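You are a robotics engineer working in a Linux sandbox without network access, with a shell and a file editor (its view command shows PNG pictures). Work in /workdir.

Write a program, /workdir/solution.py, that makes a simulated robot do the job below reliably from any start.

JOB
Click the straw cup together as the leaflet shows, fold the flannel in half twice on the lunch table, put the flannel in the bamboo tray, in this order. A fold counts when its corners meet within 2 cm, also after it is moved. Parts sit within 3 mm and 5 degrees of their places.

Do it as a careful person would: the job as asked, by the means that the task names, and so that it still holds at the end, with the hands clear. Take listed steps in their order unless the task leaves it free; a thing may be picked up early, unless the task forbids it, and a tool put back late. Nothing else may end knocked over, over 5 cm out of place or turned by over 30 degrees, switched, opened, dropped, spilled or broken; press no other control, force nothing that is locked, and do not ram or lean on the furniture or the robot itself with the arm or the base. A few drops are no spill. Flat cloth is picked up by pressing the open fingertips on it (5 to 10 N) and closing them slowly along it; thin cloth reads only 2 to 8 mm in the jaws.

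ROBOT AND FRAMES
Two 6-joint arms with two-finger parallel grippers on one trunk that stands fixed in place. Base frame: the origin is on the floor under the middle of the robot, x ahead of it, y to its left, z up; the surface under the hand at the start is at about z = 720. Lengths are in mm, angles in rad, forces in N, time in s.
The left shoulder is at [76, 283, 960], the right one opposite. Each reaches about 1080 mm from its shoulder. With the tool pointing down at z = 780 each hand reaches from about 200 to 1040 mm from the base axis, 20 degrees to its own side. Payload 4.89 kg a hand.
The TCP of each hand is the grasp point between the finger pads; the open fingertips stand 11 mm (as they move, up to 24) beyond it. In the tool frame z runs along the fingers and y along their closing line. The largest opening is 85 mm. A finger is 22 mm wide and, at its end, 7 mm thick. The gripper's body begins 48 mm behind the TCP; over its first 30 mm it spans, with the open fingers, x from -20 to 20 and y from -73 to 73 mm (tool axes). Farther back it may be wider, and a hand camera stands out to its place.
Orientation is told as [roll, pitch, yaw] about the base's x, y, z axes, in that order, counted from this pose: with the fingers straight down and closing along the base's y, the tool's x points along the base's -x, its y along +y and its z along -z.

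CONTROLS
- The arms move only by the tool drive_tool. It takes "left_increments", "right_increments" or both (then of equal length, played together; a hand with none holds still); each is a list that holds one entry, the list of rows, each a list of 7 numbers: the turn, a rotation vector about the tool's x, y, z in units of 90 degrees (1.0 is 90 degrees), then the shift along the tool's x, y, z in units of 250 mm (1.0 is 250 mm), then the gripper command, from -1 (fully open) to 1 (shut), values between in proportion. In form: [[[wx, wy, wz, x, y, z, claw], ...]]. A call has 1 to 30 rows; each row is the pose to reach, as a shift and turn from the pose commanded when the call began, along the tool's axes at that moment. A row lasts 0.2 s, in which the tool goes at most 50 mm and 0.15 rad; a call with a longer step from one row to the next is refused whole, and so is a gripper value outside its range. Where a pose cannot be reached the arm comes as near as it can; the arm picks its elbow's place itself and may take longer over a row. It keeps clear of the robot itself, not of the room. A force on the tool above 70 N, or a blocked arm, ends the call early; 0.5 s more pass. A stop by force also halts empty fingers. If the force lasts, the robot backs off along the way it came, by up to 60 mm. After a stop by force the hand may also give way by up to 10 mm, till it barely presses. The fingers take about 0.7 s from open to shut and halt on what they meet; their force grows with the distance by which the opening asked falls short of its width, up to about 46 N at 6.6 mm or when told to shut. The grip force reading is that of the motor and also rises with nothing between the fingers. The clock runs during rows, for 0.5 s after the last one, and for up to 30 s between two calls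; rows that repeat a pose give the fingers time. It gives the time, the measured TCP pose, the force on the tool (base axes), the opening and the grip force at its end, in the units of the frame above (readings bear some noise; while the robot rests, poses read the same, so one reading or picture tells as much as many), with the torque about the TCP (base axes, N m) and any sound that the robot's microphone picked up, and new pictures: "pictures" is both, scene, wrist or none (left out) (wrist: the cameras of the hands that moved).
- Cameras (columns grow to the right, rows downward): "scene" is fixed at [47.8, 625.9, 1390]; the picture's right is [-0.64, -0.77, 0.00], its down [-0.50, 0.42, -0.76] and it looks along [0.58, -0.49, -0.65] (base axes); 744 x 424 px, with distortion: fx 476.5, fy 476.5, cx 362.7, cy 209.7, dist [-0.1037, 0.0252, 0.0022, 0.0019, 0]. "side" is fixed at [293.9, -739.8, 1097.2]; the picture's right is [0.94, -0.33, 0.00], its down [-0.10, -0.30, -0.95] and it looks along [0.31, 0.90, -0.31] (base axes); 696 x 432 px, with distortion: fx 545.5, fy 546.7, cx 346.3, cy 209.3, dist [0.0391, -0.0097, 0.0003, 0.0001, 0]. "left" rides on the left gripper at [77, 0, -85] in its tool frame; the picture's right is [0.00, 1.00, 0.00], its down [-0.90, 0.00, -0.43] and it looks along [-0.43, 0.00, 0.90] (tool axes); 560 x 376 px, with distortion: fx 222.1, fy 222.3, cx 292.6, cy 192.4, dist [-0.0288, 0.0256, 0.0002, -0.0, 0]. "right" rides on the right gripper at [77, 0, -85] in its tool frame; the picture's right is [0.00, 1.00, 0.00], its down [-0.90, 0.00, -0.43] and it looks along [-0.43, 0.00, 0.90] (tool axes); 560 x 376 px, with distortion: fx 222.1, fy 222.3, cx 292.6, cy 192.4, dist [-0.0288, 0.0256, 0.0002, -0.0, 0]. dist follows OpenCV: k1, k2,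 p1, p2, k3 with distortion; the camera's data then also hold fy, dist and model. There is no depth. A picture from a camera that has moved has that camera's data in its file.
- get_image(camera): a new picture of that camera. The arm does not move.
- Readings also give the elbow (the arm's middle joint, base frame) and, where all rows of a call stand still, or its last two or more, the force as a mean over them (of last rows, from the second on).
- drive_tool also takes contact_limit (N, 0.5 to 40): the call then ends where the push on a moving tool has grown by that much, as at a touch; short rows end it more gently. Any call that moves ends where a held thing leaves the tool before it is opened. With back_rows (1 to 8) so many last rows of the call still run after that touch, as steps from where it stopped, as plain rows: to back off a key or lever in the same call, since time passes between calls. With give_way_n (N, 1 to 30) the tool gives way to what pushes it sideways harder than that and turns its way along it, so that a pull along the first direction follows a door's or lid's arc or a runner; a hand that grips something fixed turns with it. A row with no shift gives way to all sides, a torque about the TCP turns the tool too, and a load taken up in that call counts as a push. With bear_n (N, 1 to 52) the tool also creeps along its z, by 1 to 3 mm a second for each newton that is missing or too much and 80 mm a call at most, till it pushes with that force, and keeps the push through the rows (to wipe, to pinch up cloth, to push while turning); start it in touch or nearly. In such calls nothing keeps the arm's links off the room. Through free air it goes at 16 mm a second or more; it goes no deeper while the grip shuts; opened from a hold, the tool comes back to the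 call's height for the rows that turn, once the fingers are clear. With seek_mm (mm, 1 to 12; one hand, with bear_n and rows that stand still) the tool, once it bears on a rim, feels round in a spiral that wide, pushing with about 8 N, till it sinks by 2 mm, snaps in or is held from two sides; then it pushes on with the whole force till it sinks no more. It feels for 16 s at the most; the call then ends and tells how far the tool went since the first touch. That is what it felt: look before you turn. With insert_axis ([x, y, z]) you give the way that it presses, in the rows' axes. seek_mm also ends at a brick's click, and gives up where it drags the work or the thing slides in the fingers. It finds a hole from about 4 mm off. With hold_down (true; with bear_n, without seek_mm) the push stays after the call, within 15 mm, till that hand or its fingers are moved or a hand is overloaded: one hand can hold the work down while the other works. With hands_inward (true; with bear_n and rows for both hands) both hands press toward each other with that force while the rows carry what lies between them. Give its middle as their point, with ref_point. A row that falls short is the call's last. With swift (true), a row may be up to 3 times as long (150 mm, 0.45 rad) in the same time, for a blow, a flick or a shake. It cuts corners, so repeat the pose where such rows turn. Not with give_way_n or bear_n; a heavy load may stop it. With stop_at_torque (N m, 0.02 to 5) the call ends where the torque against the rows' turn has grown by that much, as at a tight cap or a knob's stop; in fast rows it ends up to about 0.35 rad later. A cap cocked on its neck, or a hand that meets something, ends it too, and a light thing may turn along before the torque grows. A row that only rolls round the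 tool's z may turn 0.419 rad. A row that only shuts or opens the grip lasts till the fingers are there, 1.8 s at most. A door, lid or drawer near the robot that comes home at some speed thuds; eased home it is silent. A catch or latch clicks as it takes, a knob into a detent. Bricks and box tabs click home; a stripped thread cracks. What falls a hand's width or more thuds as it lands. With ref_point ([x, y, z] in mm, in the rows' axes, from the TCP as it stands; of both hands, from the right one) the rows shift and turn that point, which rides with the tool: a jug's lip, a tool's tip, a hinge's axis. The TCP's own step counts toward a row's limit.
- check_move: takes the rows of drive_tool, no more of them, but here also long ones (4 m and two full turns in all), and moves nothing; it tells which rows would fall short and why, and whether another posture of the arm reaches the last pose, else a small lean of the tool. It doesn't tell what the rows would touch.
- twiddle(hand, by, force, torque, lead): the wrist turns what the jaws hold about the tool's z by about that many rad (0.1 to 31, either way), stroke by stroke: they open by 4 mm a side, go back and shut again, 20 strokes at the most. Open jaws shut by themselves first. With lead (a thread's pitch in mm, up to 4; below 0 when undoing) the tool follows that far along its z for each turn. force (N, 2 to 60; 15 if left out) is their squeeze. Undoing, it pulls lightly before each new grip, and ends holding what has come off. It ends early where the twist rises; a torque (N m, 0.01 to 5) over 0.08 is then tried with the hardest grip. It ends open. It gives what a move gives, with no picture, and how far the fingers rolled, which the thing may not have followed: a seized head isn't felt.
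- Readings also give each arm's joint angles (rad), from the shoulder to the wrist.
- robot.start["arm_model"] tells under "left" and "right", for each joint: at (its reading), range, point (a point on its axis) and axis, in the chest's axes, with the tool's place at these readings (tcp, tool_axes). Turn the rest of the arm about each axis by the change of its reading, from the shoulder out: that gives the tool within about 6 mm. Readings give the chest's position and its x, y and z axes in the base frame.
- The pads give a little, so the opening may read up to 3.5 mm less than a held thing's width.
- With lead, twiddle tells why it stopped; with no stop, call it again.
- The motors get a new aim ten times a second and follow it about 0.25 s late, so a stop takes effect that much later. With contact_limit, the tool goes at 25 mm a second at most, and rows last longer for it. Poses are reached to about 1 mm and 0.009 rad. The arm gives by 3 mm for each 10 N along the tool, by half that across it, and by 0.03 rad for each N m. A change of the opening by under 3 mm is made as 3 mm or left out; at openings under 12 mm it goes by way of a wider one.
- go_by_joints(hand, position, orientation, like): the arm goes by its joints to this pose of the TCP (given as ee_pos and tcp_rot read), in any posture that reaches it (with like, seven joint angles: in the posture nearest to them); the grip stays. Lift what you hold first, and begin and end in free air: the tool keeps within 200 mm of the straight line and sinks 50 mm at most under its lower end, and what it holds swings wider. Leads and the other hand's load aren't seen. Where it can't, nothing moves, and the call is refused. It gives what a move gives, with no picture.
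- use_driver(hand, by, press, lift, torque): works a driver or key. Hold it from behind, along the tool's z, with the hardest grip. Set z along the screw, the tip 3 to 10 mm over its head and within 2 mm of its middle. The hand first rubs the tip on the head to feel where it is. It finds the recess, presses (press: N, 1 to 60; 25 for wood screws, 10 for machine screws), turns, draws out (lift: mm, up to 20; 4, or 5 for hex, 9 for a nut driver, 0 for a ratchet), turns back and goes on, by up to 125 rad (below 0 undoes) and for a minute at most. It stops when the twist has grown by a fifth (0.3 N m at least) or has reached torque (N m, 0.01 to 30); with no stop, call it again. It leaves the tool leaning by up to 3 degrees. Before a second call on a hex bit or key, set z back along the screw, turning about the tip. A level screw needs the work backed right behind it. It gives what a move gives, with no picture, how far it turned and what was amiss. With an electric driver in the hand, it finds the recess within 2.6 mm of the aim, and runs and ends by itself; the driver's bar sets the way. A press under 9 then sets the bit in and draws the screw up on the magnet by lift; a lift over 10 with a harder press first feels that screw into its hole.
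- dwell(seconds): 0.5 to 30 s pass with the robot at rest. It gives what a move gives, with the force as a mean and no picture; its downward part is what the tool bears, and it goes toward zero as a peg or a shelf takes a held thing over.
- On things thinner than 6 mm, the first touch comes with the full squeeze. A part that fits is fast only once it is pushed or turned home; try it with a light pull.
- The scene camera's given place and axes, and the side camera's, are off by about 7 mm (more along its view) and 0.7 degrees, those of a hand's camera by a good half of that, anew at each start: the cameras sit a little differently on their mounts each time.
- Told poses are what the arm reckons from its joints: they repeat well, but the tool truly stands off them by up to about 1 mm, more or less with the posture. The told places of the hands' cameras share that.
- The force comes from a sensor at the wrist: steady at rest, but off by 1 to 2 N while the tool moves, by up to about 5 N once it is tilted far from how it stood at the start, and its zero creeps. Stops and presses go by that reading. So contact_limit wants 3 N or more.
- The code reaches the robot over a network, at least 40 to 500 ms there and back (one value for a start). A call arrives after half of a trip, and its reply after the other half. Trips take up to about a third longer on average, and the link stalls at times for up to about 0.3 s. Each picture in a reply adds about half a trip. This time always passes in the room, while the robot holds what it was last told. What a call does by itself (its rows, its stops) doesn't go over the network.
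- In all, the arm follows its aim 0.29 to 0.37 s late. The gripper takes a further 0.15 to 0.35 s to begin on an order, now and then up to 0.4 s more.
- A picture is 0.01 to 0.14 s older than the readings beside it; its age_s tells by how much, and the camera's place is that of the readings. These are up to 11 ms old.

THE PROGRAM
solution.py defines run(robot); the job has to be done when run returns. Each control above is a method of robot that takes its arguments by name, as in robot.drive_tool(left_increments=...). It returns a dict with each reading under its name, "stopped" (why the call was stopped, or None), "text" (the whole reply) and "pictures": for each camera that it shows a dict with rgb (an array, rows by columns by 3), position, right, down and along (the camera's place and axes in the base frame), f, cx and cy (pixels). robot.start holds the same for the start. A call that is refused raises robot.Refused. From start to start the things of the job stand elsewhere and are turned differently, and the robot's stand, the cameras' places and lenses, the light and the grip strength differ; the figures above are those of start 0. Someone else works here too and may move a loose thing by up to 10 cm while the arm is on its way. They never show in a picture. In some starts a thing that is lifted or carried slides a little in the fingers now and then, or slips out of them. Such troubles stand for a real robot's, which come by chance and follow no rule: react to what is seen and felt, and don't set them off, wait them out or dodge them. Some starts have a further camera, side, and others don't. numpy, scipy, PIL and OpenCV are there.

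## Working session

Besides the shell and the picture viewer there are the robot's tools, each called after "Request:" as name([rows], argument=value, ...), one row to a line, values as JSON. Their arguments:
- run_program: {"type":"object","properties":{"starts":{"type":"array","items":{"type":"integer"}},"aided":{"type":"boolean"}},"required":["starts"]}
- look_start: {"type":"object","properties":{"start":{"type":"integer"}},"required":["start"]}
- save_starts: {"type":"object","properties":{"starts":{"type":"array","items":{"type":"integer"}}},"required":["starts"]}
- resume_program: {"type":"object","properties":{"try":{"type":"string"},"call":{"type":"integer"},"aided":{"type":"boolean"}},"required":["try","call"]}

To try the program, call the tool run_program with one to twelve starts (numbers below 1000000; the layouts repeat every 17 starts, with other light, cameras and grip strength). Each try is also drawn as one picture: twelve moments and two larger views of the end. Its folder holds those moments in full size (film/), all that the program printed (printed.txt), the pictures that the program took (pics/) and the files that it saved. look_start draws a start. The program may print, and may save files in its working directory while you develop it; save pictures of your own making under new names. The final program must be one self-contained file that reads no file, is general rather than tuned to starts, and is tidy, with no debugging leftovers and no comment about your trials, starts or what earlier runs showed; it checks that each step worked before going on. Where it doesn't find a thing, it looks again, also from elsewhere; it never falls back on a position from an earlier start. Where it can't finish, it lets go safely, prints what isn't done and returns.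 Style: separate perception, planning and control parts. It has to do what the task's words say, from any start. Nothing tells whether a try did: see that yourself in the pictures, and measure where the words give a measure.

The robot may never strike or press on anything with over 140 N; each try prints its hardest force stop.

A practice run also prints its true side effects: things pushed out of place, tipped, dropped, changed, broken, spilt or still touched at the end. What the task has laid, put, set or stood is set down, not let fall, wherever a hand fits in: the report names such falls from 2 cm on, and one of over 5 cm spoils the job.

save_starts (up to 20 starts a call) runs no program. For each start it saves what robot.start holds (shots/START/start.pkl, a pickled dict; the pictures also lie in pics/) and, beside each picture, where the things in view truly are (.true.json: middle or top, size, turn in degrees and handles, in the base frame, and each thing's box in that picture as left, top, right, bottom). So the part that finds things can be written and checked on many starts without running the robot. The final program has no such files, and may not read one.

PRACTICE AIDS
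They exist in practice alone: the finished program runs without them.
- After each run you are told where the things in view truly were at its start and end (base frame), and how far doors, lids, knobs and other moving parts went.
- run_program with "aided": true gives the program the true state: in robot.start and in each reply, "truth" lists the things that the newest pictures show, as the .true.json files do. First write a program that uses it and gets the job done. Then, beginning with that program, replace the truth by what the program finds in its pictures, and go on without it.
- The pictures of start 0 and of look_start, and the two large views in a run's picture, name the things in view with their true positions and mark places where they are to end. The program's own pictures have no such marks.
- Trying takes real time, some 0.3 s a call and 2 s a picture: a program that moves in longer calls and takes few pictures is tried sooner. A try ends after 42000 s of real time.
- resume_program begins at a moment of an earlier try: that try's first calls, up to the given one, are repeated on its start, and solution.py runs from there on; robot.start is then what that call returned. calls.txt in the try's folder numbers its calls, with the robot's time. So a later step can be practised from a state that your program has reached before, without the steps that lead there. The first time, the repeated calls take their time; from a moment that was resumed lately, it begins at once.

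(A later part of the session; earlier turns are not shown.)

Request:
run_program(starts=[204,205,206,207,209,210,215,216,217,218,219,220], aided=true)

```text
start 204: the program ran to its end; ended at 306 s after 91 calls; force stops 0; side effects: none; picture: runs/032_start204/film.png
truly, at the start (base frame, mm): two-handled cup holder middle [649.0, -45.0, 756.0], turned -11.0 degrees; white cup liner middle [646.0, -169.0, 773.0], turned -93.0 degrees; purple name band middle [639.0, -264.0, 735.0], turned -93.0 degrees; blue straw middle [644.0, -342.0, 790.0], turned -93.0 degrees; yellow cup lid middle [556.0, -168.0, 742.0], turned -93.0 degrees; pink mouthpiece middle [548.0, -252.0, 743.0], turned -93.0 degrees; green straw cover middle [549.0, -322.0, 762.0], turned -93.0 degrees; flannel middle [595.0, 195.0, 738.0], its own corners [[499.0, 207.0, 723.0], [582.0, 133.0, 723.0], [771.0, 226.0, 723.0], [561.0, 301.0, 725.0]], 38% lying open; lunch table top [750.0, 100.0, 720.0], turned 180.0 degrees; cloth tray top [519.0, 421.0, 725.0], turned -70.0 degrees; cup parts board middle [598.0, -245.0, 742.0], turned -93.0 degrees; bamboo tray middle [519.0, 421.0, 729.0], turned -70.0 degrees
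truly, at the end (base frame, mm): two-handled cup holder middle [447.0, -426.0, 756.0], turned -90.0 degrees; white cup liner middle [646.0, -169.0, 773.0], turned -93.0 degrees; purple name band middle [639.0, -264.0, 735.0], turned -93.0 degrees; blue straw middle [644.0, -342.0, 790.0], turned -93.0 degrees; yellow cup lid middle [556.0, -168.0, 742.0], turned -93.0 degrees; pink mouthpiece middle [548.0, -252.0, 743.0], turned -93.0 degrees; green straw cover middle [549.0, -322.0, 762.0], turned -93.0 degrees; flannel middle [527.0, 413.0, 738.0], its own corners [[561.0, 508.0, 728.0], [544.0, 497.0, 751.0], [542.0, 498.0, 740.0], [556.0, 505.0, 735.0]], 27% lying open; lunch table top [750.0, 100.0, 720.0], turned 180.0 degrees; cloth tray top [519.0, 421.0, 725.0], turned -70.0 degrees; bamboo tray middle [519.0, 421.0, 729.0], turned -70.0 degrees; cup parts board middle [598.0, -245.0, 742.0], turned -93.0 degrees; straw cup leaflet middle [914.0, 163.0, 853.0], turned -75.0 degrees

start 205: the program ran to its end; ended at 297 s after 90 calls; force stops 0; side effects: none; picture: runs/032_start205/film.png
truly, at the start (base frame, mm): two-handled cup holder middle [673.0, -20.0, 756.0], turned 111.0 degrees; white cup liner middle [690.0, -167.0, 773.0], turned -90.0 degrees; purple name band middle [687.0, -263.0, 735.0], turned -90.0 degrees; blue straw middle [695.0, -340.0, 790.0], turned -90.0 degrees; yellow cup lid middle [600.0, -170.0, 742.0], turned -90.0 degrees; pink mouthpiece middle [595.0, -255.0, 743.0], turned -90.0 degrees; green straw cover middle [600.0, -325.0, 762.0], turned -90.0 degrees; flannel middle [645.0, 195.0, 738.0], its own corners [[549.0, 207.0, 723.0], [632.0, 133.0, 723.0], [821.0, 226.0, 723.0], [611.0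, 301.0, 725.0]], 38% lying open; lunch table top [800.0, 100.0, 720.0], turned 180.0 degrees; cloth tray top [665.0, 436.0, 725.0], turned -86.0 degrees; cup parts board middle [645.0, -245.0, 742.0], turned -90.0 degrees; bamboo tray middle [665.0, 436.0, 729.0], turned -86.0 degrees
truly, at the end (base frame, mm): two-handled cup holder middle [497.0, -423.0, 756.0], turned 90.0 degrees; white cup liner middle [690.0, -167.0, 773.0], turned -90.0 degrees; purple name band middle [687.0, -263.0, 735.0], turned -90.0 degrees; blue straw middle [695.0, -340.0, 790.0], turned -90.0 degrees; yellow cup lid middle [600.0, -170.0, 742.0], turned -90.0 degrees; pink mouthpiece middle [595.0, -255.0, 743.0], turned -90.0 degrees; green straw cover middle [600.0, -325.0, 762.0], turned -90.0 degrees; flannel middle [669.0, 433.0, 737.0], its own corners [[724.0, 511.0, 728.0], [706.0, 511.0, 749.0], [730.0, 507.0, 739.0], [725.0, 509.0, 734.0]], 27% lying open; lunch table top [800.0, 100.0, 720.0], turned 180.0 degrees; cloth tray top [665.0, 436.0, 725.0], turned -86.0 degrees; bamboo tray middle [665.0, 436.0, 729.0], turned -86.0 degrees; cup parts board middle [645.0, -245.0, 742.0], turned -90.0 degrees

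start 206: the program ran to its end; ended at 297 s after 91 calls; force stops 0; side effects: none; picture: runs/032_start206/film.png
truly, at the start (base frame, mm): two-handled cup holder middle [623.0, -55.0, 756.0], turned -2.0 degrees; white cup liner middle [590.0, -217.0, 773.0], turned -90.0 degrees; purple name band middle [587.0, -313.0, 735.0], turned -90.0 degrees; blue straw middle [595.0, -390.0, 790.0], turned -90.0 degrees; yellow cup lid middle [500.0, -220.0, 742.0], turned -90.0 degrees; pink mouthpiece middle [495.0, -305.0, 743.0], turned -90.0 degrees; green straw cover middle [500.0, -375.0, 762.0], turned -90.0 degrees; flannel middle [545.0, 143.0, 740.0], its own corners [[450.0, 157.0, 723.0], [532.0, 83.0, 723.0], [719.0, 176.0, 723.0], [507.0, 241.0, 757.0]], 35% lying open; lunch table top [700.0, 50.0, 720.0], turned 180.0 degrees; cloth tray top [563.0, 322.0, 725.0], turned -93.0 degrees; bamboo tray middle [563.0, 322.0, 729.0], turned -93.0 degrees; straw cup leaflet middle [868.0, 147.0, 853.0], turned -104.0 degrees; cup parts board middle [545.0, -295.0, 742.0], turned -90.0 degrees
truly, at the end (base frame, mm): two-handled cup holder middle [396.0, -465.0, 756.0], turned -90.0 degrees; white cup liner middle [590.0, -217.0, 773.0], turned -90.0 degrees; purple name band middle [587.0, -313.0, 735.0], turned -90.0 degrees; blue straw middle [595.0, -390.0, 790.0], turned -90.0 degrees; yellow cup lid middle [500.0, -220.0, 742.0], turned -90.0 degrees; pink mouthpiece middle [495.0, -305.0, 743.0], turned -90.0 degrees; green straw cover middle [500.0, -375.0, 762.0], turned -90.0 degrees; flannel middle [568.0, 314.0, 737.0], its own corners [[631.0, 385.0, 728.0], [615.0, 388.0, 750.0], [632.0, 384.0, 739.0], [630.0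, 381.0, 734.0]], 26% lying open; lunch table top [700.0, 50.0, 720.0], turned 180.0 degrees; cloth tray top [563.0, 322.0, 725.0], turned -93.0 degrees; bamboo tray middle [563.0, 322.0, 729.0], turned -93.0 degrees; cup parts board middle [545.0, -295.0, 742.0], turned -90.0 degrees; straw cup leaflet middle [868.0, 147.0, 853.0], turned -104.0 degrees

start 207: the program ran to its end; ended at 317 s after 98 calls; force stops 0; side effects: none; picture: runs/032_start207/film.png
truly, at the start (base frame, mm): two-handled cup holder middle [764.0, -62.0, 756.0], turned -139.0 degrees; white cup liner middle [761.0, -222.0, 773.0], turned -95.0 degrees; purple name band middle [750.0, -317.0, 735.0], turned -95.0 degrees; blue straw middle [752.0, -395.0, 790.0], turned -95.0 degrees; yellow cup lid middle [671.0, -218.0, 742.0], turned -95.0 degrees; pink mouthpiece middle [659.0, -302.0, 743.0], turned -95.0 degrees; green straw cover middle [658.0, -372.0, 762.0], turned -95.0 degrees; flannel middle [695.0, 145.0, 738.0], its own corners [[599.0, 157.0, 723.0], [682.0, 83.0, 723.0], [871.0, 176.0, 723.0], [661.0, 251.0, 725.0]], 38% lying open; lunch table top [850.0, 50.0, 720.0], turned 180.0 degrees; cloth tray top [612.0, 354.0, 725.0], turned -65.0 degrees; cup parts board middle [710.0, -296.0, 742.0], turned -95.0 degrees; bamboo tray middle [612.0, 354.0, 729.0], turned -65.0 degrees
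truly, at the end (base frame, mm): two-handled cup holder middle [547.0, -476.0, 756.0], turned -90.0 degrees; white cup liner middle [761.0, -222.0, 773.0], turned -95.0 degrees; purple name band middle [750.0, -317.0, 735.0], turned -95.0 degrees; blue straw middle [752.0, -395.0, 790.0], turned -95.0 degrees; yellow cup lid middle [671.0, -218.0, 742.0], turned -95.0 degrees; pink mouthpiece middle [659.0, -302.0, 743.0], turned -95.0 degrees; green straw cover middle [658.0, -372.0, 762.0], turned -95.0 degrees; flannel middle [600.0, 355.0, 738.0], its own corners [[625.0, 448.0, 728.0], [623.0, 443.0, 746.0], [623.0, 442.0, 739.0], [627.0, 444.0, 734.0]], 27% lying open; lunch table top [850.0, 50.0, 720.0], turned 180.0 degrees; cloth tray top [612.0, 354.0, 725.0], turned -65.0 degrees; bamboo tray middle [612.0, 354.0, 729.0], turned -65.0 degrees; cup parts board middle [710.0, -296.0, 742.0], turned -95.0 degrees

start 209: the program ran to its end; ended at 291 s after 95 calls; force stops 0; side effects: none; picture: runs/032_start209/film.png
truly, at the start (base frame, mm): two-handled cup holder middle [703.0, -32.0, 756.0], turned 85.0 degrees; white cup liner middle [746.0, -168.0, 773.0], turned -94.0 degrees; purple name band middle [736.0, -263.0, 735.0], turned -94.0 degrees; blue straw middle [739.0, -341.0, 790.0], turned -94.0 degrees; yellow cup lid middle [656.0, -165.0, 742.0], turned -94.0 degrees; pink mouthpiece middle [645.0, -249.0, 743.0], turned -94.0 degrees; green straw cover middle [645.0, -319.0, 762.0], turned -94.0 degrees; flannel middle [696.0, 194.0, 739.0], its own corners [[600.0, 207.0, 723.0], [682.0, 133.0, 723.0], [871.0, 224.0, 723.0], [663.0, 288.0, 757.0]], 36% lying open; lunch table top [850.0, 100.0, 720.0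], turned 180.0 degrees; cloth tray top [705.0, 381.0, 725.0], turned -86.0 degrees; cup parts board middle [696.0, -243.0, 742.0], turned -94.0 degrees; bamboo tray middle [705.0, 381.0, 729.0], turned -86.0 degrees
truly, at the end (base frame, mm): two-handled cup holder middle [548.0, -419.0, 756.0], turned 90.0 degrees; white cup liner middle [746.0, -168.0, 773.0], turned -94.0 degrees; purple name band middle [736.0, -263.0, 735.0], turned -94.0 degrees; blue straw middle [739.0, -341.0, 790.0], turned -94.0 degrees; yellow cup lid middle [656.0, -165.0, 742.0], turned -94.0 degrees; pink mouthpiece middle [645.0, -249.0, 743.0], turned -94.0 degrees; green straw cover middle [645.0, -319.0, 762.0], turned -94.0 degrees; flannel middle [701.0, 377.0, 737.0], its own corners [[751.0, 450.0, 728.0], [758.0, 452.0, 745.0], [755.0, 451.0, 739.0], [768.0, 448.0, 734.0]], 27% lying open; lunch table top [850.0, 100.0, 720.0], turned 180.0 degrees; cloth tray top [705.0, 381.0, 725.0], turned -86.0 degrees; bamboo tray middle [705.0, 381.0, 729.0], turned -86.0 degrees; cup parts board middle [696.0, -243.0, 742.0], turned -94.0 degrees; straw cup leaflet middle [1005.0, 68.0, 853.0], turned -102.0 degrees

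start 210: the program ran to its end; ended at 308 s after 90 calls; force stops 0; side effects: none; picture: runs/032_start210/film.png
truly, at the start (base frame, mm): two-handled cup holder middle [713.0, -18.0, 756.0], turned 83.0 degrees; white cup liner middle [745.0, -168.0, 773.0], turned -84.0 degrees; purple name band middle [751.0, -263.0, 735.0], turned -84.0 degrees; blue straw middle [767.0, -339.0, 790.0], turned -84.0 degrees; yellow cup lid middle [656.0, -179.0, 742.0], turned -84.0 degrees; pink mouthpiece middle [577.0, -191.0, 728.0], turned -60.0 degrees; green straw cover middle [671.0, -334.0, 762.0], turned -84.0 degrees; flannel middle [695.0, 195.0, 738.0], its own corners [[599.0, 207.0, 723.0], [682.0, 133.0, 723.0], [871.0, 226.0, 723.0], [665.0, 300.0, 724.0]], 37% lying open; lunch table top [850.0, 100.0, 720.0], turned 180.0 degrees; cloth tray top [651.0, 406.0, 725.0], turned -83.0 degrees; bamboo tray middle [651.0, 406.0, 729.0], turned -83.0 degrees; cup parts board middle [708.0, -250.0, 742.0], turned -84.0 degrees; straw cup leaflet middle [1029.0, 120.0, 853.0], turned -104.0 degrees
truly, at the end (base frame, mm): two-handled cup holder middle [548.0, -433.0, 756.0], turned 90.0 degrees; white cup liner middle [745.0, -168.0, 773.0], turned -84.0 degrees; purple name band middle [751.0, -263.0, 735.0], turned -84.0 degrees; blue straw middle [767.0, -339.0, 790.0], turned -84.0 degrees; yellow cup lid middle [656.0, -179.0, 742.0], turned -84.0 degrees; pink mouthpiece middle [577.0, -191.0, 728.0], turned -60.0 degrees; green straw cover middle [671.0, -334.0, 762.0], turned -84.0 degrees; flannel middle [652.0, 400.0, 737.0], its own corners [[694.0, 484.0, 728.0], [690.0, 485.0, 744.0], [699.0, 482.0, 739.0], [695.0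, 481.0, 733.0]], 27% lying open; lunch table top [850.0, 100.0, 720.0], turned 180.0 degrees; cloth tray top [651.0, 406.0, 725.0], turned -83.0 degrees; bamboo tray middle [651.0, 406.0, 729.0], turned -83.0 degrees; cup parts board middle [708.0, -250.0, 742.0], turned -84.0 degrees; straw cup leaflet middle [1029.0, 120.0, 853.0], turned -104.0 degrees

start 215: the program ran to its end; ended at 320 s after 97 calls; force stops 0; side effects: none; picture: runs/032_start215/film.png
truly, at the start (base frame, mm): two-handled cup holder middle [714.0, -121.0, 756.0], turned 93.0 degrees; white cup liner middle [740.0, -267.0, 773.0], turned -90.0 degrees; purple name band middle [737.0, -363.0, 735.0], turned -90.0 degrees; blue straw middle [745.0, -440.0, 790.0], turned -90.0 degrees; yellow cup lid middle [650.0, -270.0, 742.0], turned -90.0 degrees; pink mouthpiece middle [645.0, -355.0, 743.0], turned -90.0 degrees; green straw cover middle [650.0, -425.0, 762.0], turned -90.0 degrees; flannel middle [695.0, 95.0, 738.0], its own corners [[599.0, 107.0, 723.0], [682.0, 33.0, 723.0], [871.0, 127.0, 723.0], [661.0, 202.0, 725.0]], 38% lying open; lunch table top [850.0, 0.0, 720.0], turned -180.0 degrees; cloth tray top [718.0, 350.0, 725.0], turned -112.0 degrees; bamboo tray middle [718.0, 350.0, 729.0], turned -112.0 degrees; cup parts board middle [695.0, -345.0, 742.0], turned -90.0 degrees
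truly, at the end (base frame, mm): two-handled cup holder middle [547.0, -523.0, 756.0], turned 90.0 degrees; white cup liner middle [740.0, -267.0, 773.0], turned -90.0 degrees; purple name band middle [737.0, -363.0, 735.0], turned -90.0 degrees; blue straw middle [745.0, -440.0, 790.0], turned -90.0 degrees; yellow cup lid middle [650.0, -270.0, 742.0], turned -90.0 degrees; pink mouthpiece middle [645.0, -355.0, 743.0], turned -90.0 degrees; green straw cover middle [650.0, -425.0, 762.0], turned -90.0 degrees; flannel middle [719.0, 344.0, 737.0], its own corners [[794.0, 393.0, 728.0], [794.0, 395.0, 746.0], [803.0, 386.0, 733.0], [801.0, 381.0, 728.0]], 28% lying open; lunch table top [850.0, 0.0, 720.0], turned -180.0 degrees; cloth tray top [718.0, 350.0, 725.0], turned -112.0 degrees; bamboo tray middle [718.0, 350.0, 729.0], turned -112.0 degrees; cup parts board middle [695.0, -345.0, 742.0], turned -90.0 degrees; straw cup leaflet middle [1015.0, -1.0, 853.0], turned -80.0 degrees

start 216: the program ran to its end; ended at 291 s after 96 calls; force stops 0; side effects: none; picture: runs/032_start216/film.png
truly, at the start (base frame, mm): two-handled cup holder middle [682.0, 9.0, 756.0], turned -168.0 degrees; white cup liner middle [690.0, -117.0, 773.0], turned -90.0 degrees; purple name band middle [687.0, -213.0, 735.0], turned -90.0 degrees; blue straw middle [695.0, -290.0, 790.0], turned -90.0 degrees; yellow cup lid middle [600.0, -120.0, 742.0], turned -90.0 degrees; pink mouthpiece middle [595.0, -205.0, 743.0], turned -90.0 degrees; green straw cover middle [600.0, -275.0, 762.0], turned -90.0 degrees; flannel middle [645.0, 245.0, 740.0], its own corners [[550.0, 258.0, 723.0], [632.0, 183.0, 723.0], [820.0, 278.0, 723.0], [613.0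, 352.0, 741.0]], 37% lying open; lunch table top [800.0, 150.0, 720.0], turned 180.0 degrees; cloth tray top [576.0, 444.0, 725.0], turned -111.0 degrees; bamboo tray middle [576.0, 444.0, 729.0], turned -111.0 degrees; straw cup leaflet middle [982.0, 232.0, 853.0], turned -81.0 degrees; cup parts board middle [645.0, -195.0, 742.0], turned -90.0 degrees
truly, at the end (base frame, mm): two-handled cup holder middle [497.0, -375.0, 756.0], turned -90.0 degrees; white cup liner middle [690.0, -117.0, 773.0], turned -90.0 degrees; purple name band middle [687.0, -213.0, 735.0], turned -90.0 degrees; blue straw middle [695.0, -290.0, 790.0], turned -90.0 degrees; yellow cup lid middle [600.0, -120.0, 742.0], turned -90.0 degrees; pink mouthpiece middle [595.0, -205.0, 743.0], turned -90.0 degrees; green straw cover middle [600.0, -275.0, 762.0], turned -90.0 degrees; flannel middle [571.0, 447.0, 739.0], its own corners [[522.0, 523.0, 728.0], [524.0, 516.0, 751.0], [540.0, 542.0, 729.0], [531.0, 528.0, 732.0]], 27% lying open; lunch table top [800.0, 150.0, 720.0], turned 180.0 degrees; cloth tray top [576.0, 444.0, 725.0], turned -111.0 degrees; bamboo tray middle [576.0, 444.0, 729.0], turned -111.0 degrees; cup parts board middle [645.0, -195.0, 742.0], turned -90.0 degrees; straw cup leaflet middle [982.0, 232.0, 853.0], turned -81.0 degrees

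start 217: the program ran to its end; ended at 347 s after 120 calls; force stops 0; side effects: face cloth is still touched; picture: runs/032_start217/film.png
truly, at the start (base frame, mm): two-handled cup holder middle [603.0, -72.0, 756.0], turned 84.0 degrees; white cup liner middle [640.0, -217.0, 773.0], turned -90.0 degrees; purple name band middle [637.0, -313.0, 735.0], turned -90.0 degrees; blue straw middle [645.0, -390.0, 790.0], turned -90.0 degrees; yellow cup lid middle [550.0, -220.0, 742.0], turned -90.0 degrees; pink mouthpiece middle [545.0, -305.0, 743.0], turned -90.0 degrees; green straw cover middle [550.0, -375.0, 762.0], turned -90.0 degrees; flannel middle [595.0, 145.0, 738.0], its own corners [[499.0, 157.0, 723.0], [582.0, 83.0, 723.0], [771.0, 176.0, 723.0], [561.0, 251.0, 725.0]], 38% lying open; lunch table top [750.0, 50.0, 720.0], turned 180.0 degrees; cloth tray top [535.0, 386.0, 725.0], turned -96.0 degrees; cup parts board middle [595.0, -295.0, 742.0], turned -90.0 degrees; bamboo tray middle [535.0, 386.0, 729.0], turned -96.0 degrees; straw cup leaflet middle [922.0, -15.0, 853.0], turned -89.0 degrees
truly, at the end (base frame, mm): two-handled cup holder middle [447.0, -475.0, 756.0], turned 90.0 degrees; white cup liner middle [640.0, -217.0, 773.0], turned -90.0 degrees; purple name band middle [637.0, -313.0, 735.0], turned -90.0 degrees; blue straw middle [645.0, -390.0, 790.0], turned -90.0 degrees; yellow cup lid middle [550.0, -220.0, 742.0], turned -90.0 degrees; pink mouthpiece middle [545.0, -305.0, 743.0], turned -90.0 degrees; green straw cover middle [550.0, -375.0, 762.0], turned -90.0 degrees; flannel middle [510.0, 363.0, 738.0], its own corners [[376.0, 390.0, 723.0], [572.0, 451.0, 740.0], [597.0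, 447.0, 728.0], [586.0, 437.0, 728.0]], 35% lying open; lunch table top [750.0, 50.0, 720.0], turned 180.0 degrees; cloth tray top [531.0, 378.0, 725.0], turned -96.0 degrees; bamboo tray middle [531.0, 378.0, 729.0], turned -96.0 degrees; cup parts board middle [595.0, -295.0, 742.0], turned -90.0 degrees

start 218: the program ran to its end; ended at 310 s after 96 calls; force stops 0; side effects: none; picture: runs/032_start218/film.png
truly, at the start (base frame, mm): two-handled cup holder middle [623.0, -137.0, 756.0], turned 17.0 degrees; white cup liner middle [640.0, -267.0, 773.0], turned -90.0 degrees; purple name band middle [637.0, -363.0, 735.0], turned -90.0 degrees; blue straw middle [645.0, -440.0, 790.0], turned -90.0 degrees; yellow cup lid middle [550.0, -270.0, 742.0], turned -90.0 degrees; pink mouthpiece middle [699.0, -269.0, 728.0], turned -23.0 degrees; green straw cover middle [550.0, -425.0, 762.0], turned -90.0 degrees; flannel middle [596.0, 94.0, 739.0], its own corners [[500.0, 107.0, 723.0], [582.0, 33.0, 723.0], [770.0, 128.0, 723.0], [566.0, 199.0, 724.0]], 36% lying open; lunch table top [750.0, 0.0, 720.0], turned 180.0 degrees; cloth tray top [584.0, 306.0, 725.0], turned -105.0 degrees; cup parts board middle [595.0, -345.0, 742.0], turned -90.0 degrees; bamboo tray middle [584.0, 306.0, 729.0], turned -105.0 degrees; straw cup leaflet middle [914.0, 86.0, 853.0], turned -83.0 degrees
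truly, at the end (base frame, mm): two-handled cup holder middle [447.0, -520.0, 756.0], turned 90.0 degrees; white cup liner middle [640.0, -267.0, 773.0], turned -90.0 degrees; purple name band middle [637.0, -363.0, 735.0], turned -90.0 degrees; blue straw middle [645.0, -440.0, 790.0], turned -90.0 degrees; yellow cup lid middle [550.0, -270.0, 742.0], turned -90.0 degrees; pink mouthpiece middle [699.0, -269.0, 728.0], turned -23.0 degrees; green straw cover middle [550.0, -425.0, 762.0], turned -90.0 degrees; flannel middle [581.0, 303.0, 738.0], its own corners [[534.0, 384.0, 728.0], [538.0, 384.0, 747.0], [546.0, 382.0, 740.0], [541.0, 392.0, 731.0]], 27% lying open; lunch table top [750.0, 0.0, 720.0], turned 180.0 degrees; cloth tray top [584.0, 306.0, 725.0], turned -105.0 degrees; bamboo tray middle [584.0, 306.0, 729.0], turned -105.0 degrees; cup parts board middle [595.0, -345.0, 742.0], turned -90.0 degrees; straw cup leaflet middle [914.0, 86.0, 853.0], turned -83.0 degrees

start 219: the program ran to its end; ended at 337 s after 96 calls; force stops 0; side effects: none; picture: runs/032_start219/film.png
truly, at the start (base frame, mm): two-handled cup holder middle [709.0, -54.0, 756.0], turned 176.0 degrees; white cup liner middle [690.0, -167.0, 773.0], turned -90.0 degrees; purple name band middle [687.0, -263.0, 735.0], turned -90.0 degrees; blue straw middle [695.0, -340.0, 790.0], turned -90.0 degrees; yellow cup lid middle [600.0, -170.0, 742.0], turned -90.0 degrees; pink mouthpiece middle [595.0, -255.0, 743.0], turned -90.0 degrees; green straw cover middle [600.0, -325.0, 762.0], turned -90.0 degrees; flannel middle [645.0, 195.0, 739.0], its own corners [[550.0, 207.0, 723.0], [632.0, 133.0, 723.0], [819.0, 223.0, 723.0], [607.0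, 297.0, 740.0]], 36% lying open; lunch table top [800.0, 100.0, 720.0], turned 180.0 degrees; cloth tray top [599.0, 415.0, 725.0], turned -111.0 degrees; bamboo tray middle [599.0, 415.0, 729.0], turned -111.0 degrees; cup parts board middle [645.0, -245.0, 742.0], turned -90.0 degrees; straw cup leaflet middle [974.0, 219.0, 853.0], turned -77.0 degrees
truly, at the end (base frame, mm): two-handled cup holder middle [497.0, -420.0, 756.0], turned 90.0 degrees; white cup liner middle [690.0, -167.0, 773.0], turned -90.0 degrees; purple name band middle [687.0, -263.0, 735.0], turned -90.0 degrees; blue straw middle [695.0, -340.0, 790.0], turned -90.0 degrees; yellow cup lid middle [600.0, -170.0, 742.0], turned -90.0 degrees; pink mouthpiece middle [595.0, -255.0, 743.0], turned -90.0 degrees; green straw cover middle [600.0, -325.0, 762.0], turned -90.0 degrees; flannel middle [590.0, 414.0, 742.0], its own corners [[572.0, 507.0, 728.0], [559.0, 503.0, 742.0], [544.0, 473.0, 738.0], [572.0, 509.0, 736.0]], 26% lying open; lunch table top [800.0, 100.0, 720.0], turned 180.0 degrees; cloth tray top [599.0, 415.0, 725.0], turned -111.0 degrees; bamboo tray middle [599.0, 415.0, 729.0], turned -111.0 degrees; cup parts board middle [645.0, -245.0, 742.0], turned -90.0 degrees; straw cup leaflet middle [974.0, 219.0, 853.0], turned -77.0 degrees

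start 220: the program ran to its end; ended at 299 s after 90 calls; force stops 0; side effects: none; picture: runs/032_start220/film.png
truly, at the start (base frame, mm): two-handled cup holder middle [776.0, -101.0, 756.0], turned -129.0 degrees; white cup liner middle [755.0, -272.0, 773.0], turned -96.0 degrees; purple name band middle [742.0, -367.0, 735.0], turned -96.0 degrees; blue straw middle [742.0, -444.0, 790.0], turned -96.0 degrees; yellow cup lid middle [666.0, -265.0, 742.0], turned -96.0 degrees; pink mouthpiece middle [651.0, -349.0, 743.0], turned -96.0 degrees; green straw cover middle [649.0, -419.0, 762.0], turned -96.0 degrees; flannel middle [695.0, 95.0, 738.0], its own corners [[599.0, 107.0, 723.0], [682.0, 33.0, 723.0], [871.0, 127.0, 723.0], [661.0, 202.0, 725.0]], 38% lying open; lunch table top [850.0, 0.0, 720.0], turned -180.0 degrees; cloth tray top [653.0, 338.0, 725.0], turned -57.0 degrees; bamboo tray middle [653.0, 338.0, 729.0], turned -57.0 degrees; cup parts board middle [702.0, -344.0, 742.0], turned -96.0 degrees
truly, at the end (base frame, mm): two-handled cup holder middle [547.0, -525.0, 756.0], turned -90.0 degrees; white cup liner middle [755.0, -272.0, 773.0], turned -96.0 degrees; purple name band middle [742.0, -367.0, 735.0], turned -96.0 degrees; blue straw middle [742.0, -444.0, 790.0], turned -96.0 degrees; yellow cup lid middle [666.0, -265.0, 742.0], turned -96.0 degrees; pink mouthpiece middle [651.0, -349.0, 743.0], turned -96.0 degrees; green straw cover middle [649.0, -419.0, 762.0], turned -96.0 degrees; flannel middle [660.0, 334.0, 738.0], its own corners [[675.0, 430.0, 728.0], [666.0, 426.0, 749.0], [690.0, 421.0, 738.0], [674.0, 426.0, 735.0]], 27% lying open; lunch table top [850.0, 0.0, 720.0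], turned -180.0 degrees; cloth tray top [653.0, 338.0, 725.0], turned -57.0 degrees; bamboo tray middle [653.0, 338.0, 729.0], turned -57.0 degrees; cup parts board middle [702.0, -344.0, 742.0], turned -96.0 degrees
```

```bash
cd /workdir; python3 tmp/fs2.py 032 | grep -v spread:; python3 tmp/packs.py 032
```

```text
032_start204 0(0,40) 
   fold_o: f4/-0 f5/0 g3.6 g-4,5 s-7,30 t28 [297,147,298,144]r8 
   fold_a: f7/-1 g6.8 MAX 21 [[-2,-7],[-4,-19],[-13,-17]] z[3,9,15,31] t42 [143,157,150,146]r8 
   put_in: f14/-0 g11.6 MAX 21 [[0,-6],[1,-21],[-1,-20]] z[8,15,20,31] t42 [154,149,149,148]r11
032_start205 1(15,55) 
   fold_o: f4/-0 f5/-1 g4.8 g2,3 s-4,21 t22 [294,143,294,143]r5 
   fold_a: f7/-0 g7.6 MAX 15 [[3,-3],[3,0],[0,-15]] z[3,8,13,28] t37 [152,145,140,141]r7 
   put_in: f14/-1 g12.4 MAX 24 [[-2,1],[-5,5],[3,-18]] z[8,14,19,29] t41 [144,148,155,162]r13
032_start206 2(-10,30) 
   fold_o: f5/-0 f4/-1 g3.2 g-7,3 s-9,20 t23 [294,146,301,146]r6 
   fold_a: f7/-0 g6.8 MAX 11 [[-1,-4],[3,-3],[-1,-11]] z[3,9,14,26] t38 [154,150,148,146]r8 
   put_in: f13/-1 g11.9 MAX 17 [[-4,-1],[-1,1],[4,-16]] z[8,14,19,30] t37 [156,151,161,166]r11
032_start207 3(35,55) 
   fold_o: f4/-0 f4/-0 g3.9 g2,5 s-2,28 t33 [301,145,295,145]r6 
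   fold_a: f6/-1 g8.1 MAX 9 [[2,-2],[2,-8],[-2,-8]] z[3,9,14,30] t34 [142,160,142,143]r5 
   put_in: f13/-1 g12.0 MAX 6 [[-4,0],[-4,-5],[-3,-4]] z[8,14,19,26] t44 [158,157,155,148]r7
032_start209 5(0,40) 
   fold_o: SLIDE (1.0 y70 t10 [304,292,301,302]r6) f4/-1 f4/-0 g4.2 g-10,7 s0,30 t24 [305,149,302,146]r7 
   fold_a: f6/-1 g7.2 MAX 11 [[-4,3],[-1,-8],[-10,-4]] z[3,15,16,32] t35 [146,155,145,150]r6 
   put_in: f13/-1 g11.8 MAX 17 [[-4,17],[0,4],[1,7]] z[8,14,19,25] t37 [150,154,156,157]r9
032_start210 6(15,55) 
   fold_o: f4/-0 f4/-1 g4.3 g-1,4 s-3,27 t26 [299,144,294,142]r7 
   fold_a: f7/-1 g7.6 MAX 9 [[1,-2],[3,-5],[-6,-3]] z[3,8,14,32] t36 [139,146,148,141]r5 
   put_in: f13/-1 g11.2 MAX 9 [[-3,0],[-3,4],[2,-3]] z[8,13,19,24] t36 [148,149,156,154]r11
032_start215 11(-10,30) 
   fold_o: f4/-0 f5/1 g3.5 g-8,7 s3,29 t24 [298,144,292,142]r8 
   fold_a: f7/-0 g6.6 MAX 12 [[-6,3],[0,3],[-11,-3]] z[3,7,10,34] t41 [149,146,141,140]r5 
   put_in: f14/-1 g13.3 MAX 16 [[-10,10],[-4,11],[2,-1]] z[8,8,13,26] t36 [149,147,154,155]r15
032_start216 12(35,55) 
   fold_o: SLIDE (1.0 y112 t11 [298,288,296,296]r7) f4/-0 f4/-1 g3.6 g-2,0 s-1,26 t27 [300,143,295,144]r8 
   fold_a: f7/-0 g6.5 MAX 22 [[1,3],[-2,16],[-1,-6]] z[3,9,6,27] t57 [163,164,159,102]r10 
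   put_in: f18/-1 g12.7 MAX 31 [[-7,7],[-11,24],[-4,-6]] z[8,12,9,31] t51 [171,161,163,121]r12
032_start217 13(0,40) 
   fold_o: f5/1 f5/-0 g3.6 g-2,16 s-1,22 t25 [302,146,301,146]r11 
   fold_a: f8/1 g7.6 MAX 17 [[1,1],[1,13],[-9,-1]] z[3,8,9,31] t41 [162,145,147,141]r8 
   put_in: f14/0 g10.1 MAX 235 [[-51,215],[-46,230],[-31,208]] z[3,8,8,20] t47 [114,199,156,249]r25 !!ome to lie in the tray MAX 235 [[-51,215],[-46,230],[-31,208]] z[3,8,8,20] t47 [112,200,156,249]r25 f19/5 f20/5 f28/13 !! get down to the table MAX 229 [[-51,210],[-46,225],[-31,203]] z[3,8,8,20] t47 [113,204,156,246]r27 !!!! CAP
032_start218 14(15,55) 
   fold_o: SLIDE (1.0 y-39 t10 [299,291,300,297]r8) f4/-1 f4/-1 g2.9 g-3,-5 s1,35 t32 [309,146,295,141]r8 
   fold_a: f7/-1 g6.8 MAX 13 [[-3,2],[-12,-5],[-5,-5]] z[3,8,18,30] t37 [150,147,138,153]r8 
   put_in: f13/-1 g11.6 MAX 12 [[-4,10],[-12,2],[-4,1]] z[8,11,20,27] t39 [147,151,145,158]r9
032_start219 15(-10,30) 
   fold_o: SLIDE (1.0 y61 t12 [306,293,305,305]r8) f4/-1 f5/-0 g2.8 g-9,2 s-5,45 t32 [299,149,307,149]r6 
   fold_a: f7/-1 g6.9 MAX 45 [[-7,-6],[0,-45],[-4,-17]] z[3,13,14,27] t47 [143,163,152,145]r5 
   put_in: f14/0 g10.8 MAX 46 [[1,2],[10,-43],[10,-9]] z[8,16,18,22] t49 [146,152,144,146]r12
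032_start220 16(35,55) 
   fold_o: f5/-0 f5/-0 g2.8 g-2,0 s-3,28 t28 [300,149,304,144]r7 
   fold_a: f7/-0 g7.2 MAX 12 [[0,-4],[-4,3],[-1,-9]] z[3,9,11,32] t37 [159,150,146,151]r14 
   put_in: f14/-1 g12.5 MAX 25 [[-3,-3],[-16,7],[2,-10]] z[8,15,18,29] t38 [147,145,156,153]r15
```

View /workdir/tmp/m.png

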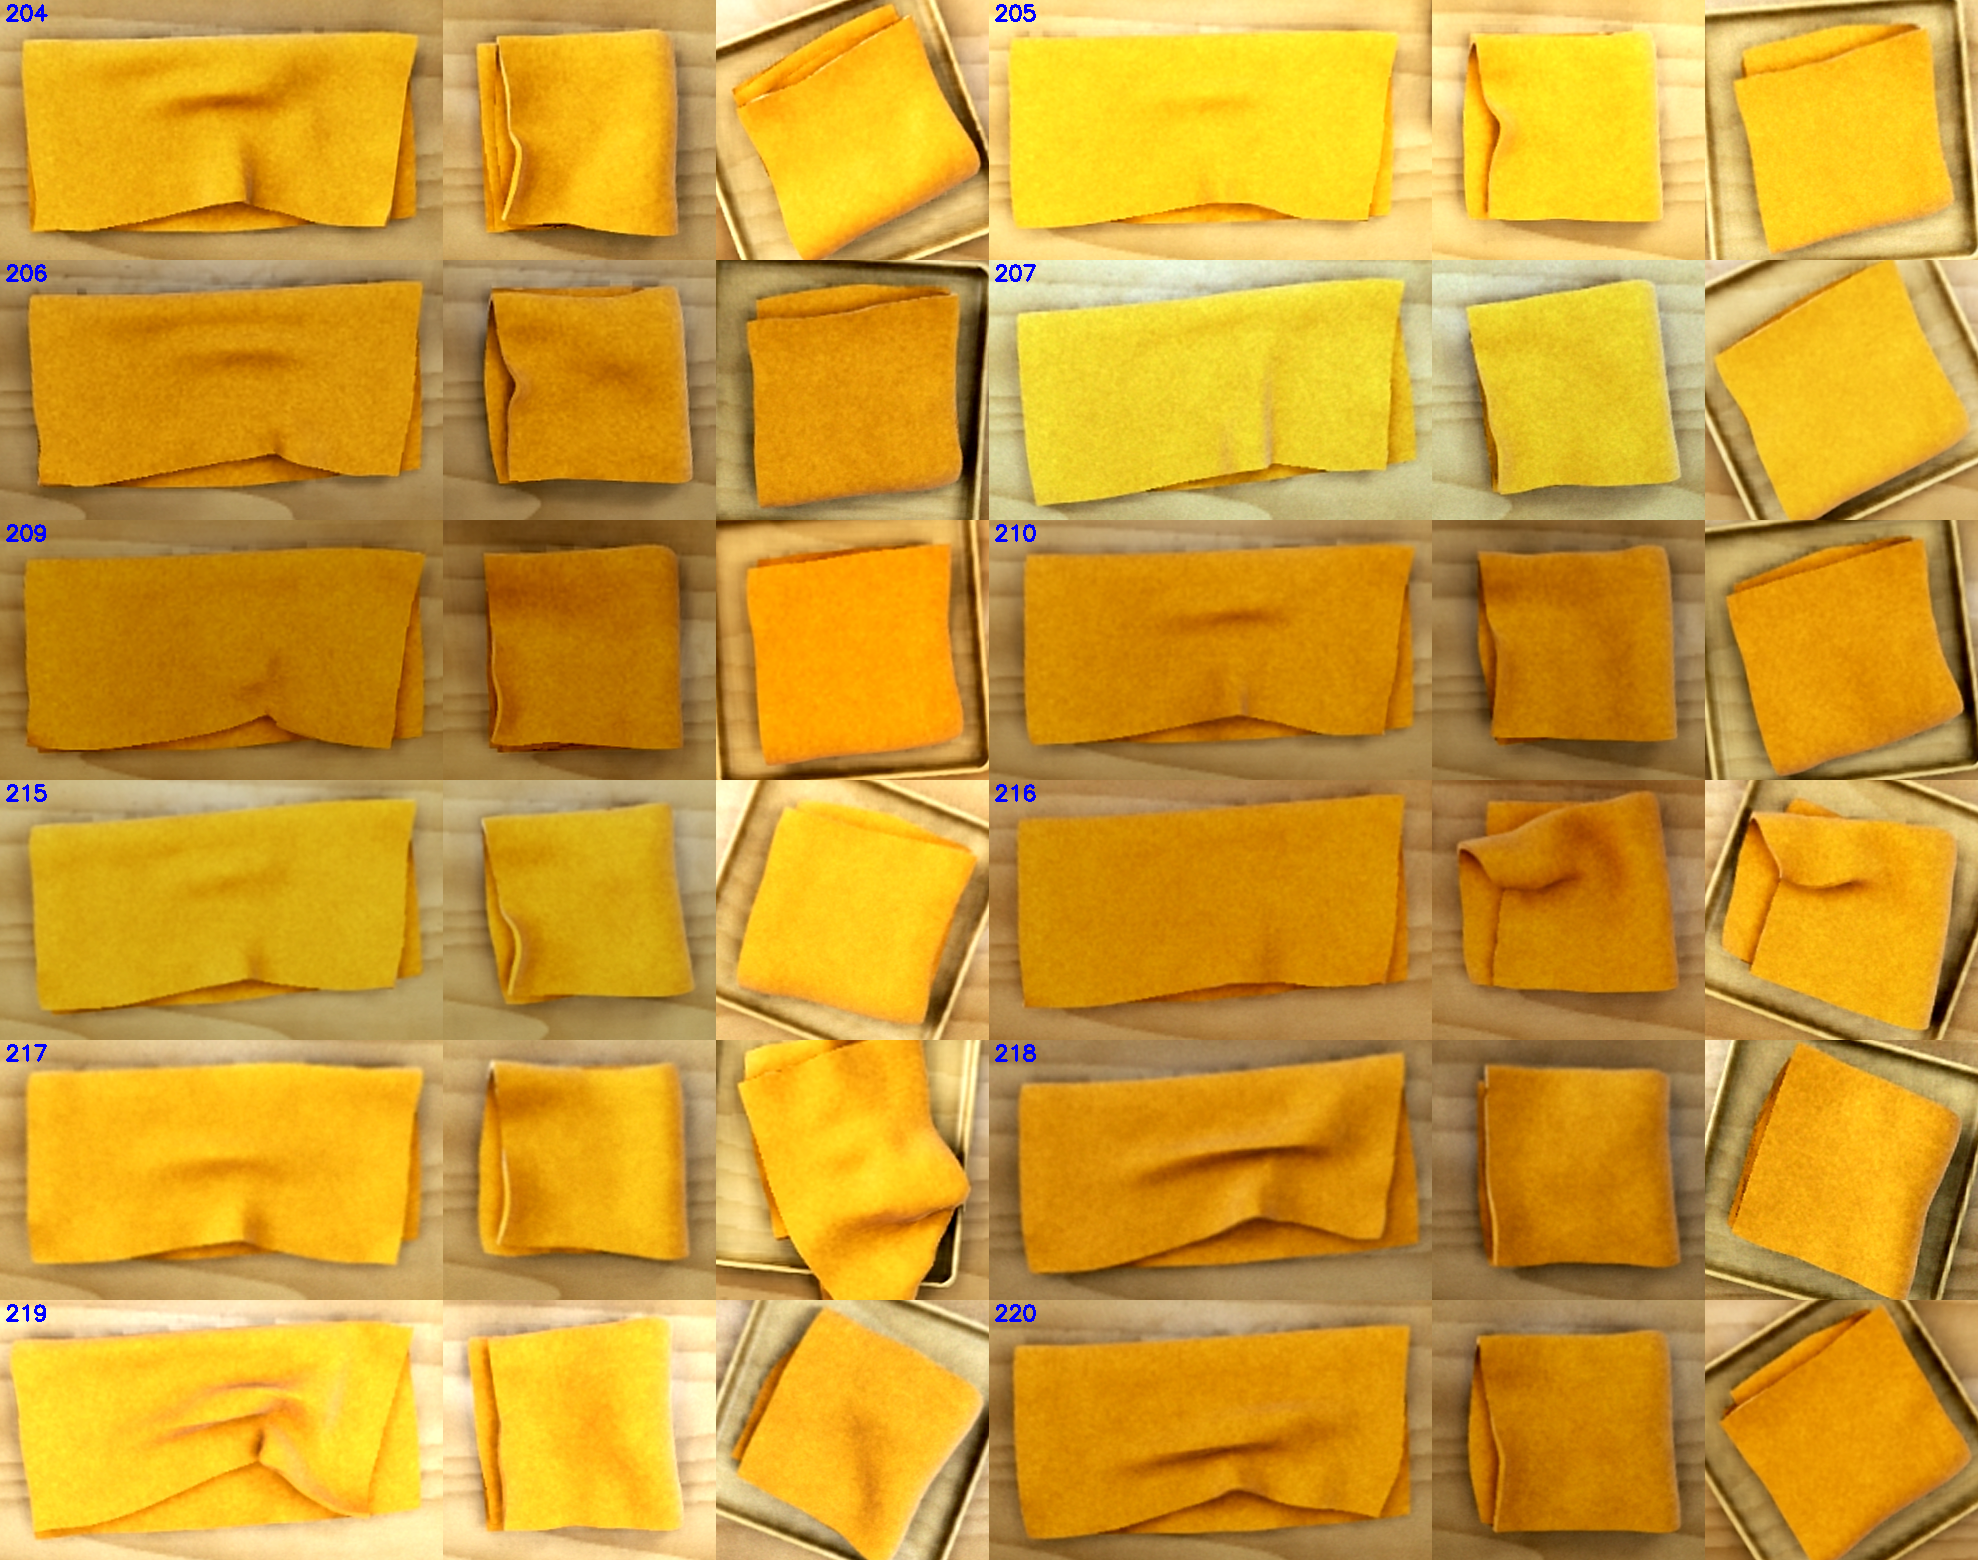

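```bash
cd /workdir; for s in 217 219 210; do echo == $s; sed -n '/>> carry_to_tray/,$p' runs/032_start$s/log.txt | grep -A14 "<< feel_heights" | head -12 | cut -c1-200; done; for d in runs/0{02,03,04,07,13,14,15,16,17,18,19,20}_*; do echo $(basename $d) $(tail -1 $d/calls.txt | cut -c1-40) $(grep -h REAL $d/log.txt 2>/dev/null); done | awk '{k=substr($1,1,3); if (n[k]++<2) print}'; ls runs | cut -c1-3 | uniq -c | tr '\n' ' '
```

```text
== 217
<< feel_heights  (14.25, 0.02)
   264.0 l n30 [466.5, 142.7, 26.1] > [466.0, 143.2, 29.1] y45 l17 F[-1.8, 1.4, 9.2] g35.6/2.0  
   271.3 l n25 [472.7, 136.5, 28.6] > [472.6, 136.3, 29.9] y45 l31 F[1.4, -0.5, 5.8] g10.4/32.2  
   272.6 l n2 [472.7, 136.5, 43.6] > [471.9, 136.1, 43.0] y45 l30 F[1.2, 0.1, -0.7] g10.1/29.7  
<< pinch  14.25
   275.4 l n6 [481.9, 127.3, 62.7] > [482.3, 127.0, 62.2] y45 l9 F[-0.5, 0.2, -0.3] g8.3/41.6  
   281.4 l n26 [558.3, 394.3, 46.7] > [556.6, 394.5, 47.0] y-50 l10 F[-1.0, -0.4, 1.1] g8.3/41.4  
   284.4 l n10 [579.7, 412.2, 93.6] > [577.8, 412.5, 93.7] y-50 l10 F[-0.7, 0.0, -0.5] g69.8/0.0  
>> find_tray
   287.6 l n12 [646.4, 355.0, 305.1] > [644.1, 355.7, 304.9] y0 l8 F[-0.7, 0.2, 0.0] g85.0/0.1 wrist  
<< find_rectangle (.) Rect([536.8, 384.2, 18.0] 85.0)
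<< find_tray  Rect([536.8, 384.2, 18.0] 85.0)
== 219
<< feel_heights  (13.75, 0.12)
   311.5 l n30 [522.7, 163.3, 25.9] > [522.9, 163.8, 28.2] y49 l16 F[-1.2, 2.5, 6.2] g39.6/1.4  
   318.7 l n25 [529.2, 157.6, 28.1] > [530.9, 157.6, 29.6] y49 l30 F[1.4, -0.2, 5.2] g11.3/38.7  
   319.9 l n2 [529.2, 157.6, 43.1] > [529.1, 157.7, 42.8] y49 l30 F[1.2, 0.1, -1.0] g10.8/36.8  
<< pinch  13.75
   322.4 l n6 [539.0, 149.0, 62.2] > [539.8, 148.7, 62.3] y49 l9 F[-0.7, -0.6, 0.0] g10.8/36.5  
   328.5 l n26 [587.8, 434.1, 46.2] > [587.1, 434.1, 47.0] y25 l9 F[0.7, -2.3, 5.9] g10.8/36.6  
   331.4 l n10 [576.0, 459.4, 93.1] > [575.0, 460.4, 91.7] y25 l9 F[-0.9, 0.2, 0.0] g69.9/0.0  
>> find_tray
   334.3 l n10 [696.4, 405.0, 305.1] > [694.6, 407.2, 304.4] y0 l8 F[-0.7, -0.3, 0.9] g85.1/0.1 wrist  
<< find_rectangle (.) Rect([599.7, 411.5, 18.0] 70.0)
<< find_tray  Rect([599.7, 411.5, 18.0] 70.0)
== 210
<< feel_heights  (13.05, -1.08)
   283.3 l n30 [576.1, 159.7, 24.9] > [575.9, 159.7, 28.3] y47 l17 F[-3.2, 1.9, 10.6] g38.3/2.2  
   289.4 l n25 [582.5, 153.7, 27.4] > [582.5, 153.7, 29.4] y47 l30 F[-0.6, 2.6, 6.7] g11.5/41.9  
   290.6 l n2 [582.5, 153.7, 42.4] > [582.4, 153.9, 42.4] y47 l30 F[-0.4, 0.8, 1.6] g11.2/40.5  
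<< pinch  13.05
   292.7 l n6 [592.0, 144.8, 61.5] > [592.8, 144.6, 62.0] y47 l9 F[-1.3, 0.6, -0.5] g10.8/39.0  
   298.9 l n26 [655.5, 422.6, 45.5] > [656.5, 422.1, 46.4] y-38 l10 F[-2.3, -1.5, 4.7] g10.8/38.6  
   301.8 l n10 [672.6, 444.8, 92.4] > [673.1, 444.6, 92.1] y-37 l10 F[-1.3, 0.1, 0.6] g70.7/0.2  
>> find_tray
   304.9 l n11 [746.4, 408.0, 305.1] > [746.0, 409.0, 304.6] y0 l8 F[-0.8, 0.7, 0.2] g85.1/0.1 wrist  
<< find_rectangle (.) Rect([647.1, 406.0, 18.0] 7.5)
<< find_tray  Rect([647.1, 406.0, 18.0] 7.5)
002_start0 14 34.4 s drive_tool
003_start0 76 175.8 s drive_tool
004_start0 14 43.3 s drive_tool
004_start1 80 156.8 s drive_tool
007_start6 47 163.9 s drive_tool
013_start0 51 185.4 s drive_tool
013_start10 51 170.1 s drive_tool
014_start0 48 168.5 s drive_tool
014_start10 48 167.0 s drive_tool
015_start0 5 3.2 s get_image
016_start0 138 395.5 s drive_tool REAL 1307
016_start10 186 481.4 s drive_tool REAL 1496
017_start1 56 201.6 s drive_tool REAL 576
017_start10 210 586.5 s drive_tool REAL 1953
018_start17 254 693.5 s drive_tool REAL 4051
018_start18 198 504.6 s drive_tool REAL 3082
019_start19 95 305.8 s drive_tool REAL 1874
019_start21 226 676.5 s drive_tool REAL 5620
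020_start26 87 254.4 s drive_tool REAL 1574
020_start34 89 287.4 s drive_tool REAL 1720
      1 002       1 003       4 004       8 005      12 006       1 007      12 008      12 009      12 010      12 011      12 012      12 013      12 014       1 015       3 016      10 017      12 018       4 019      12 020      12 021       1 022      12 023      12 024      12 025       1 026      12 027      12 028      12 029      12 030      12 031      12 032 
```

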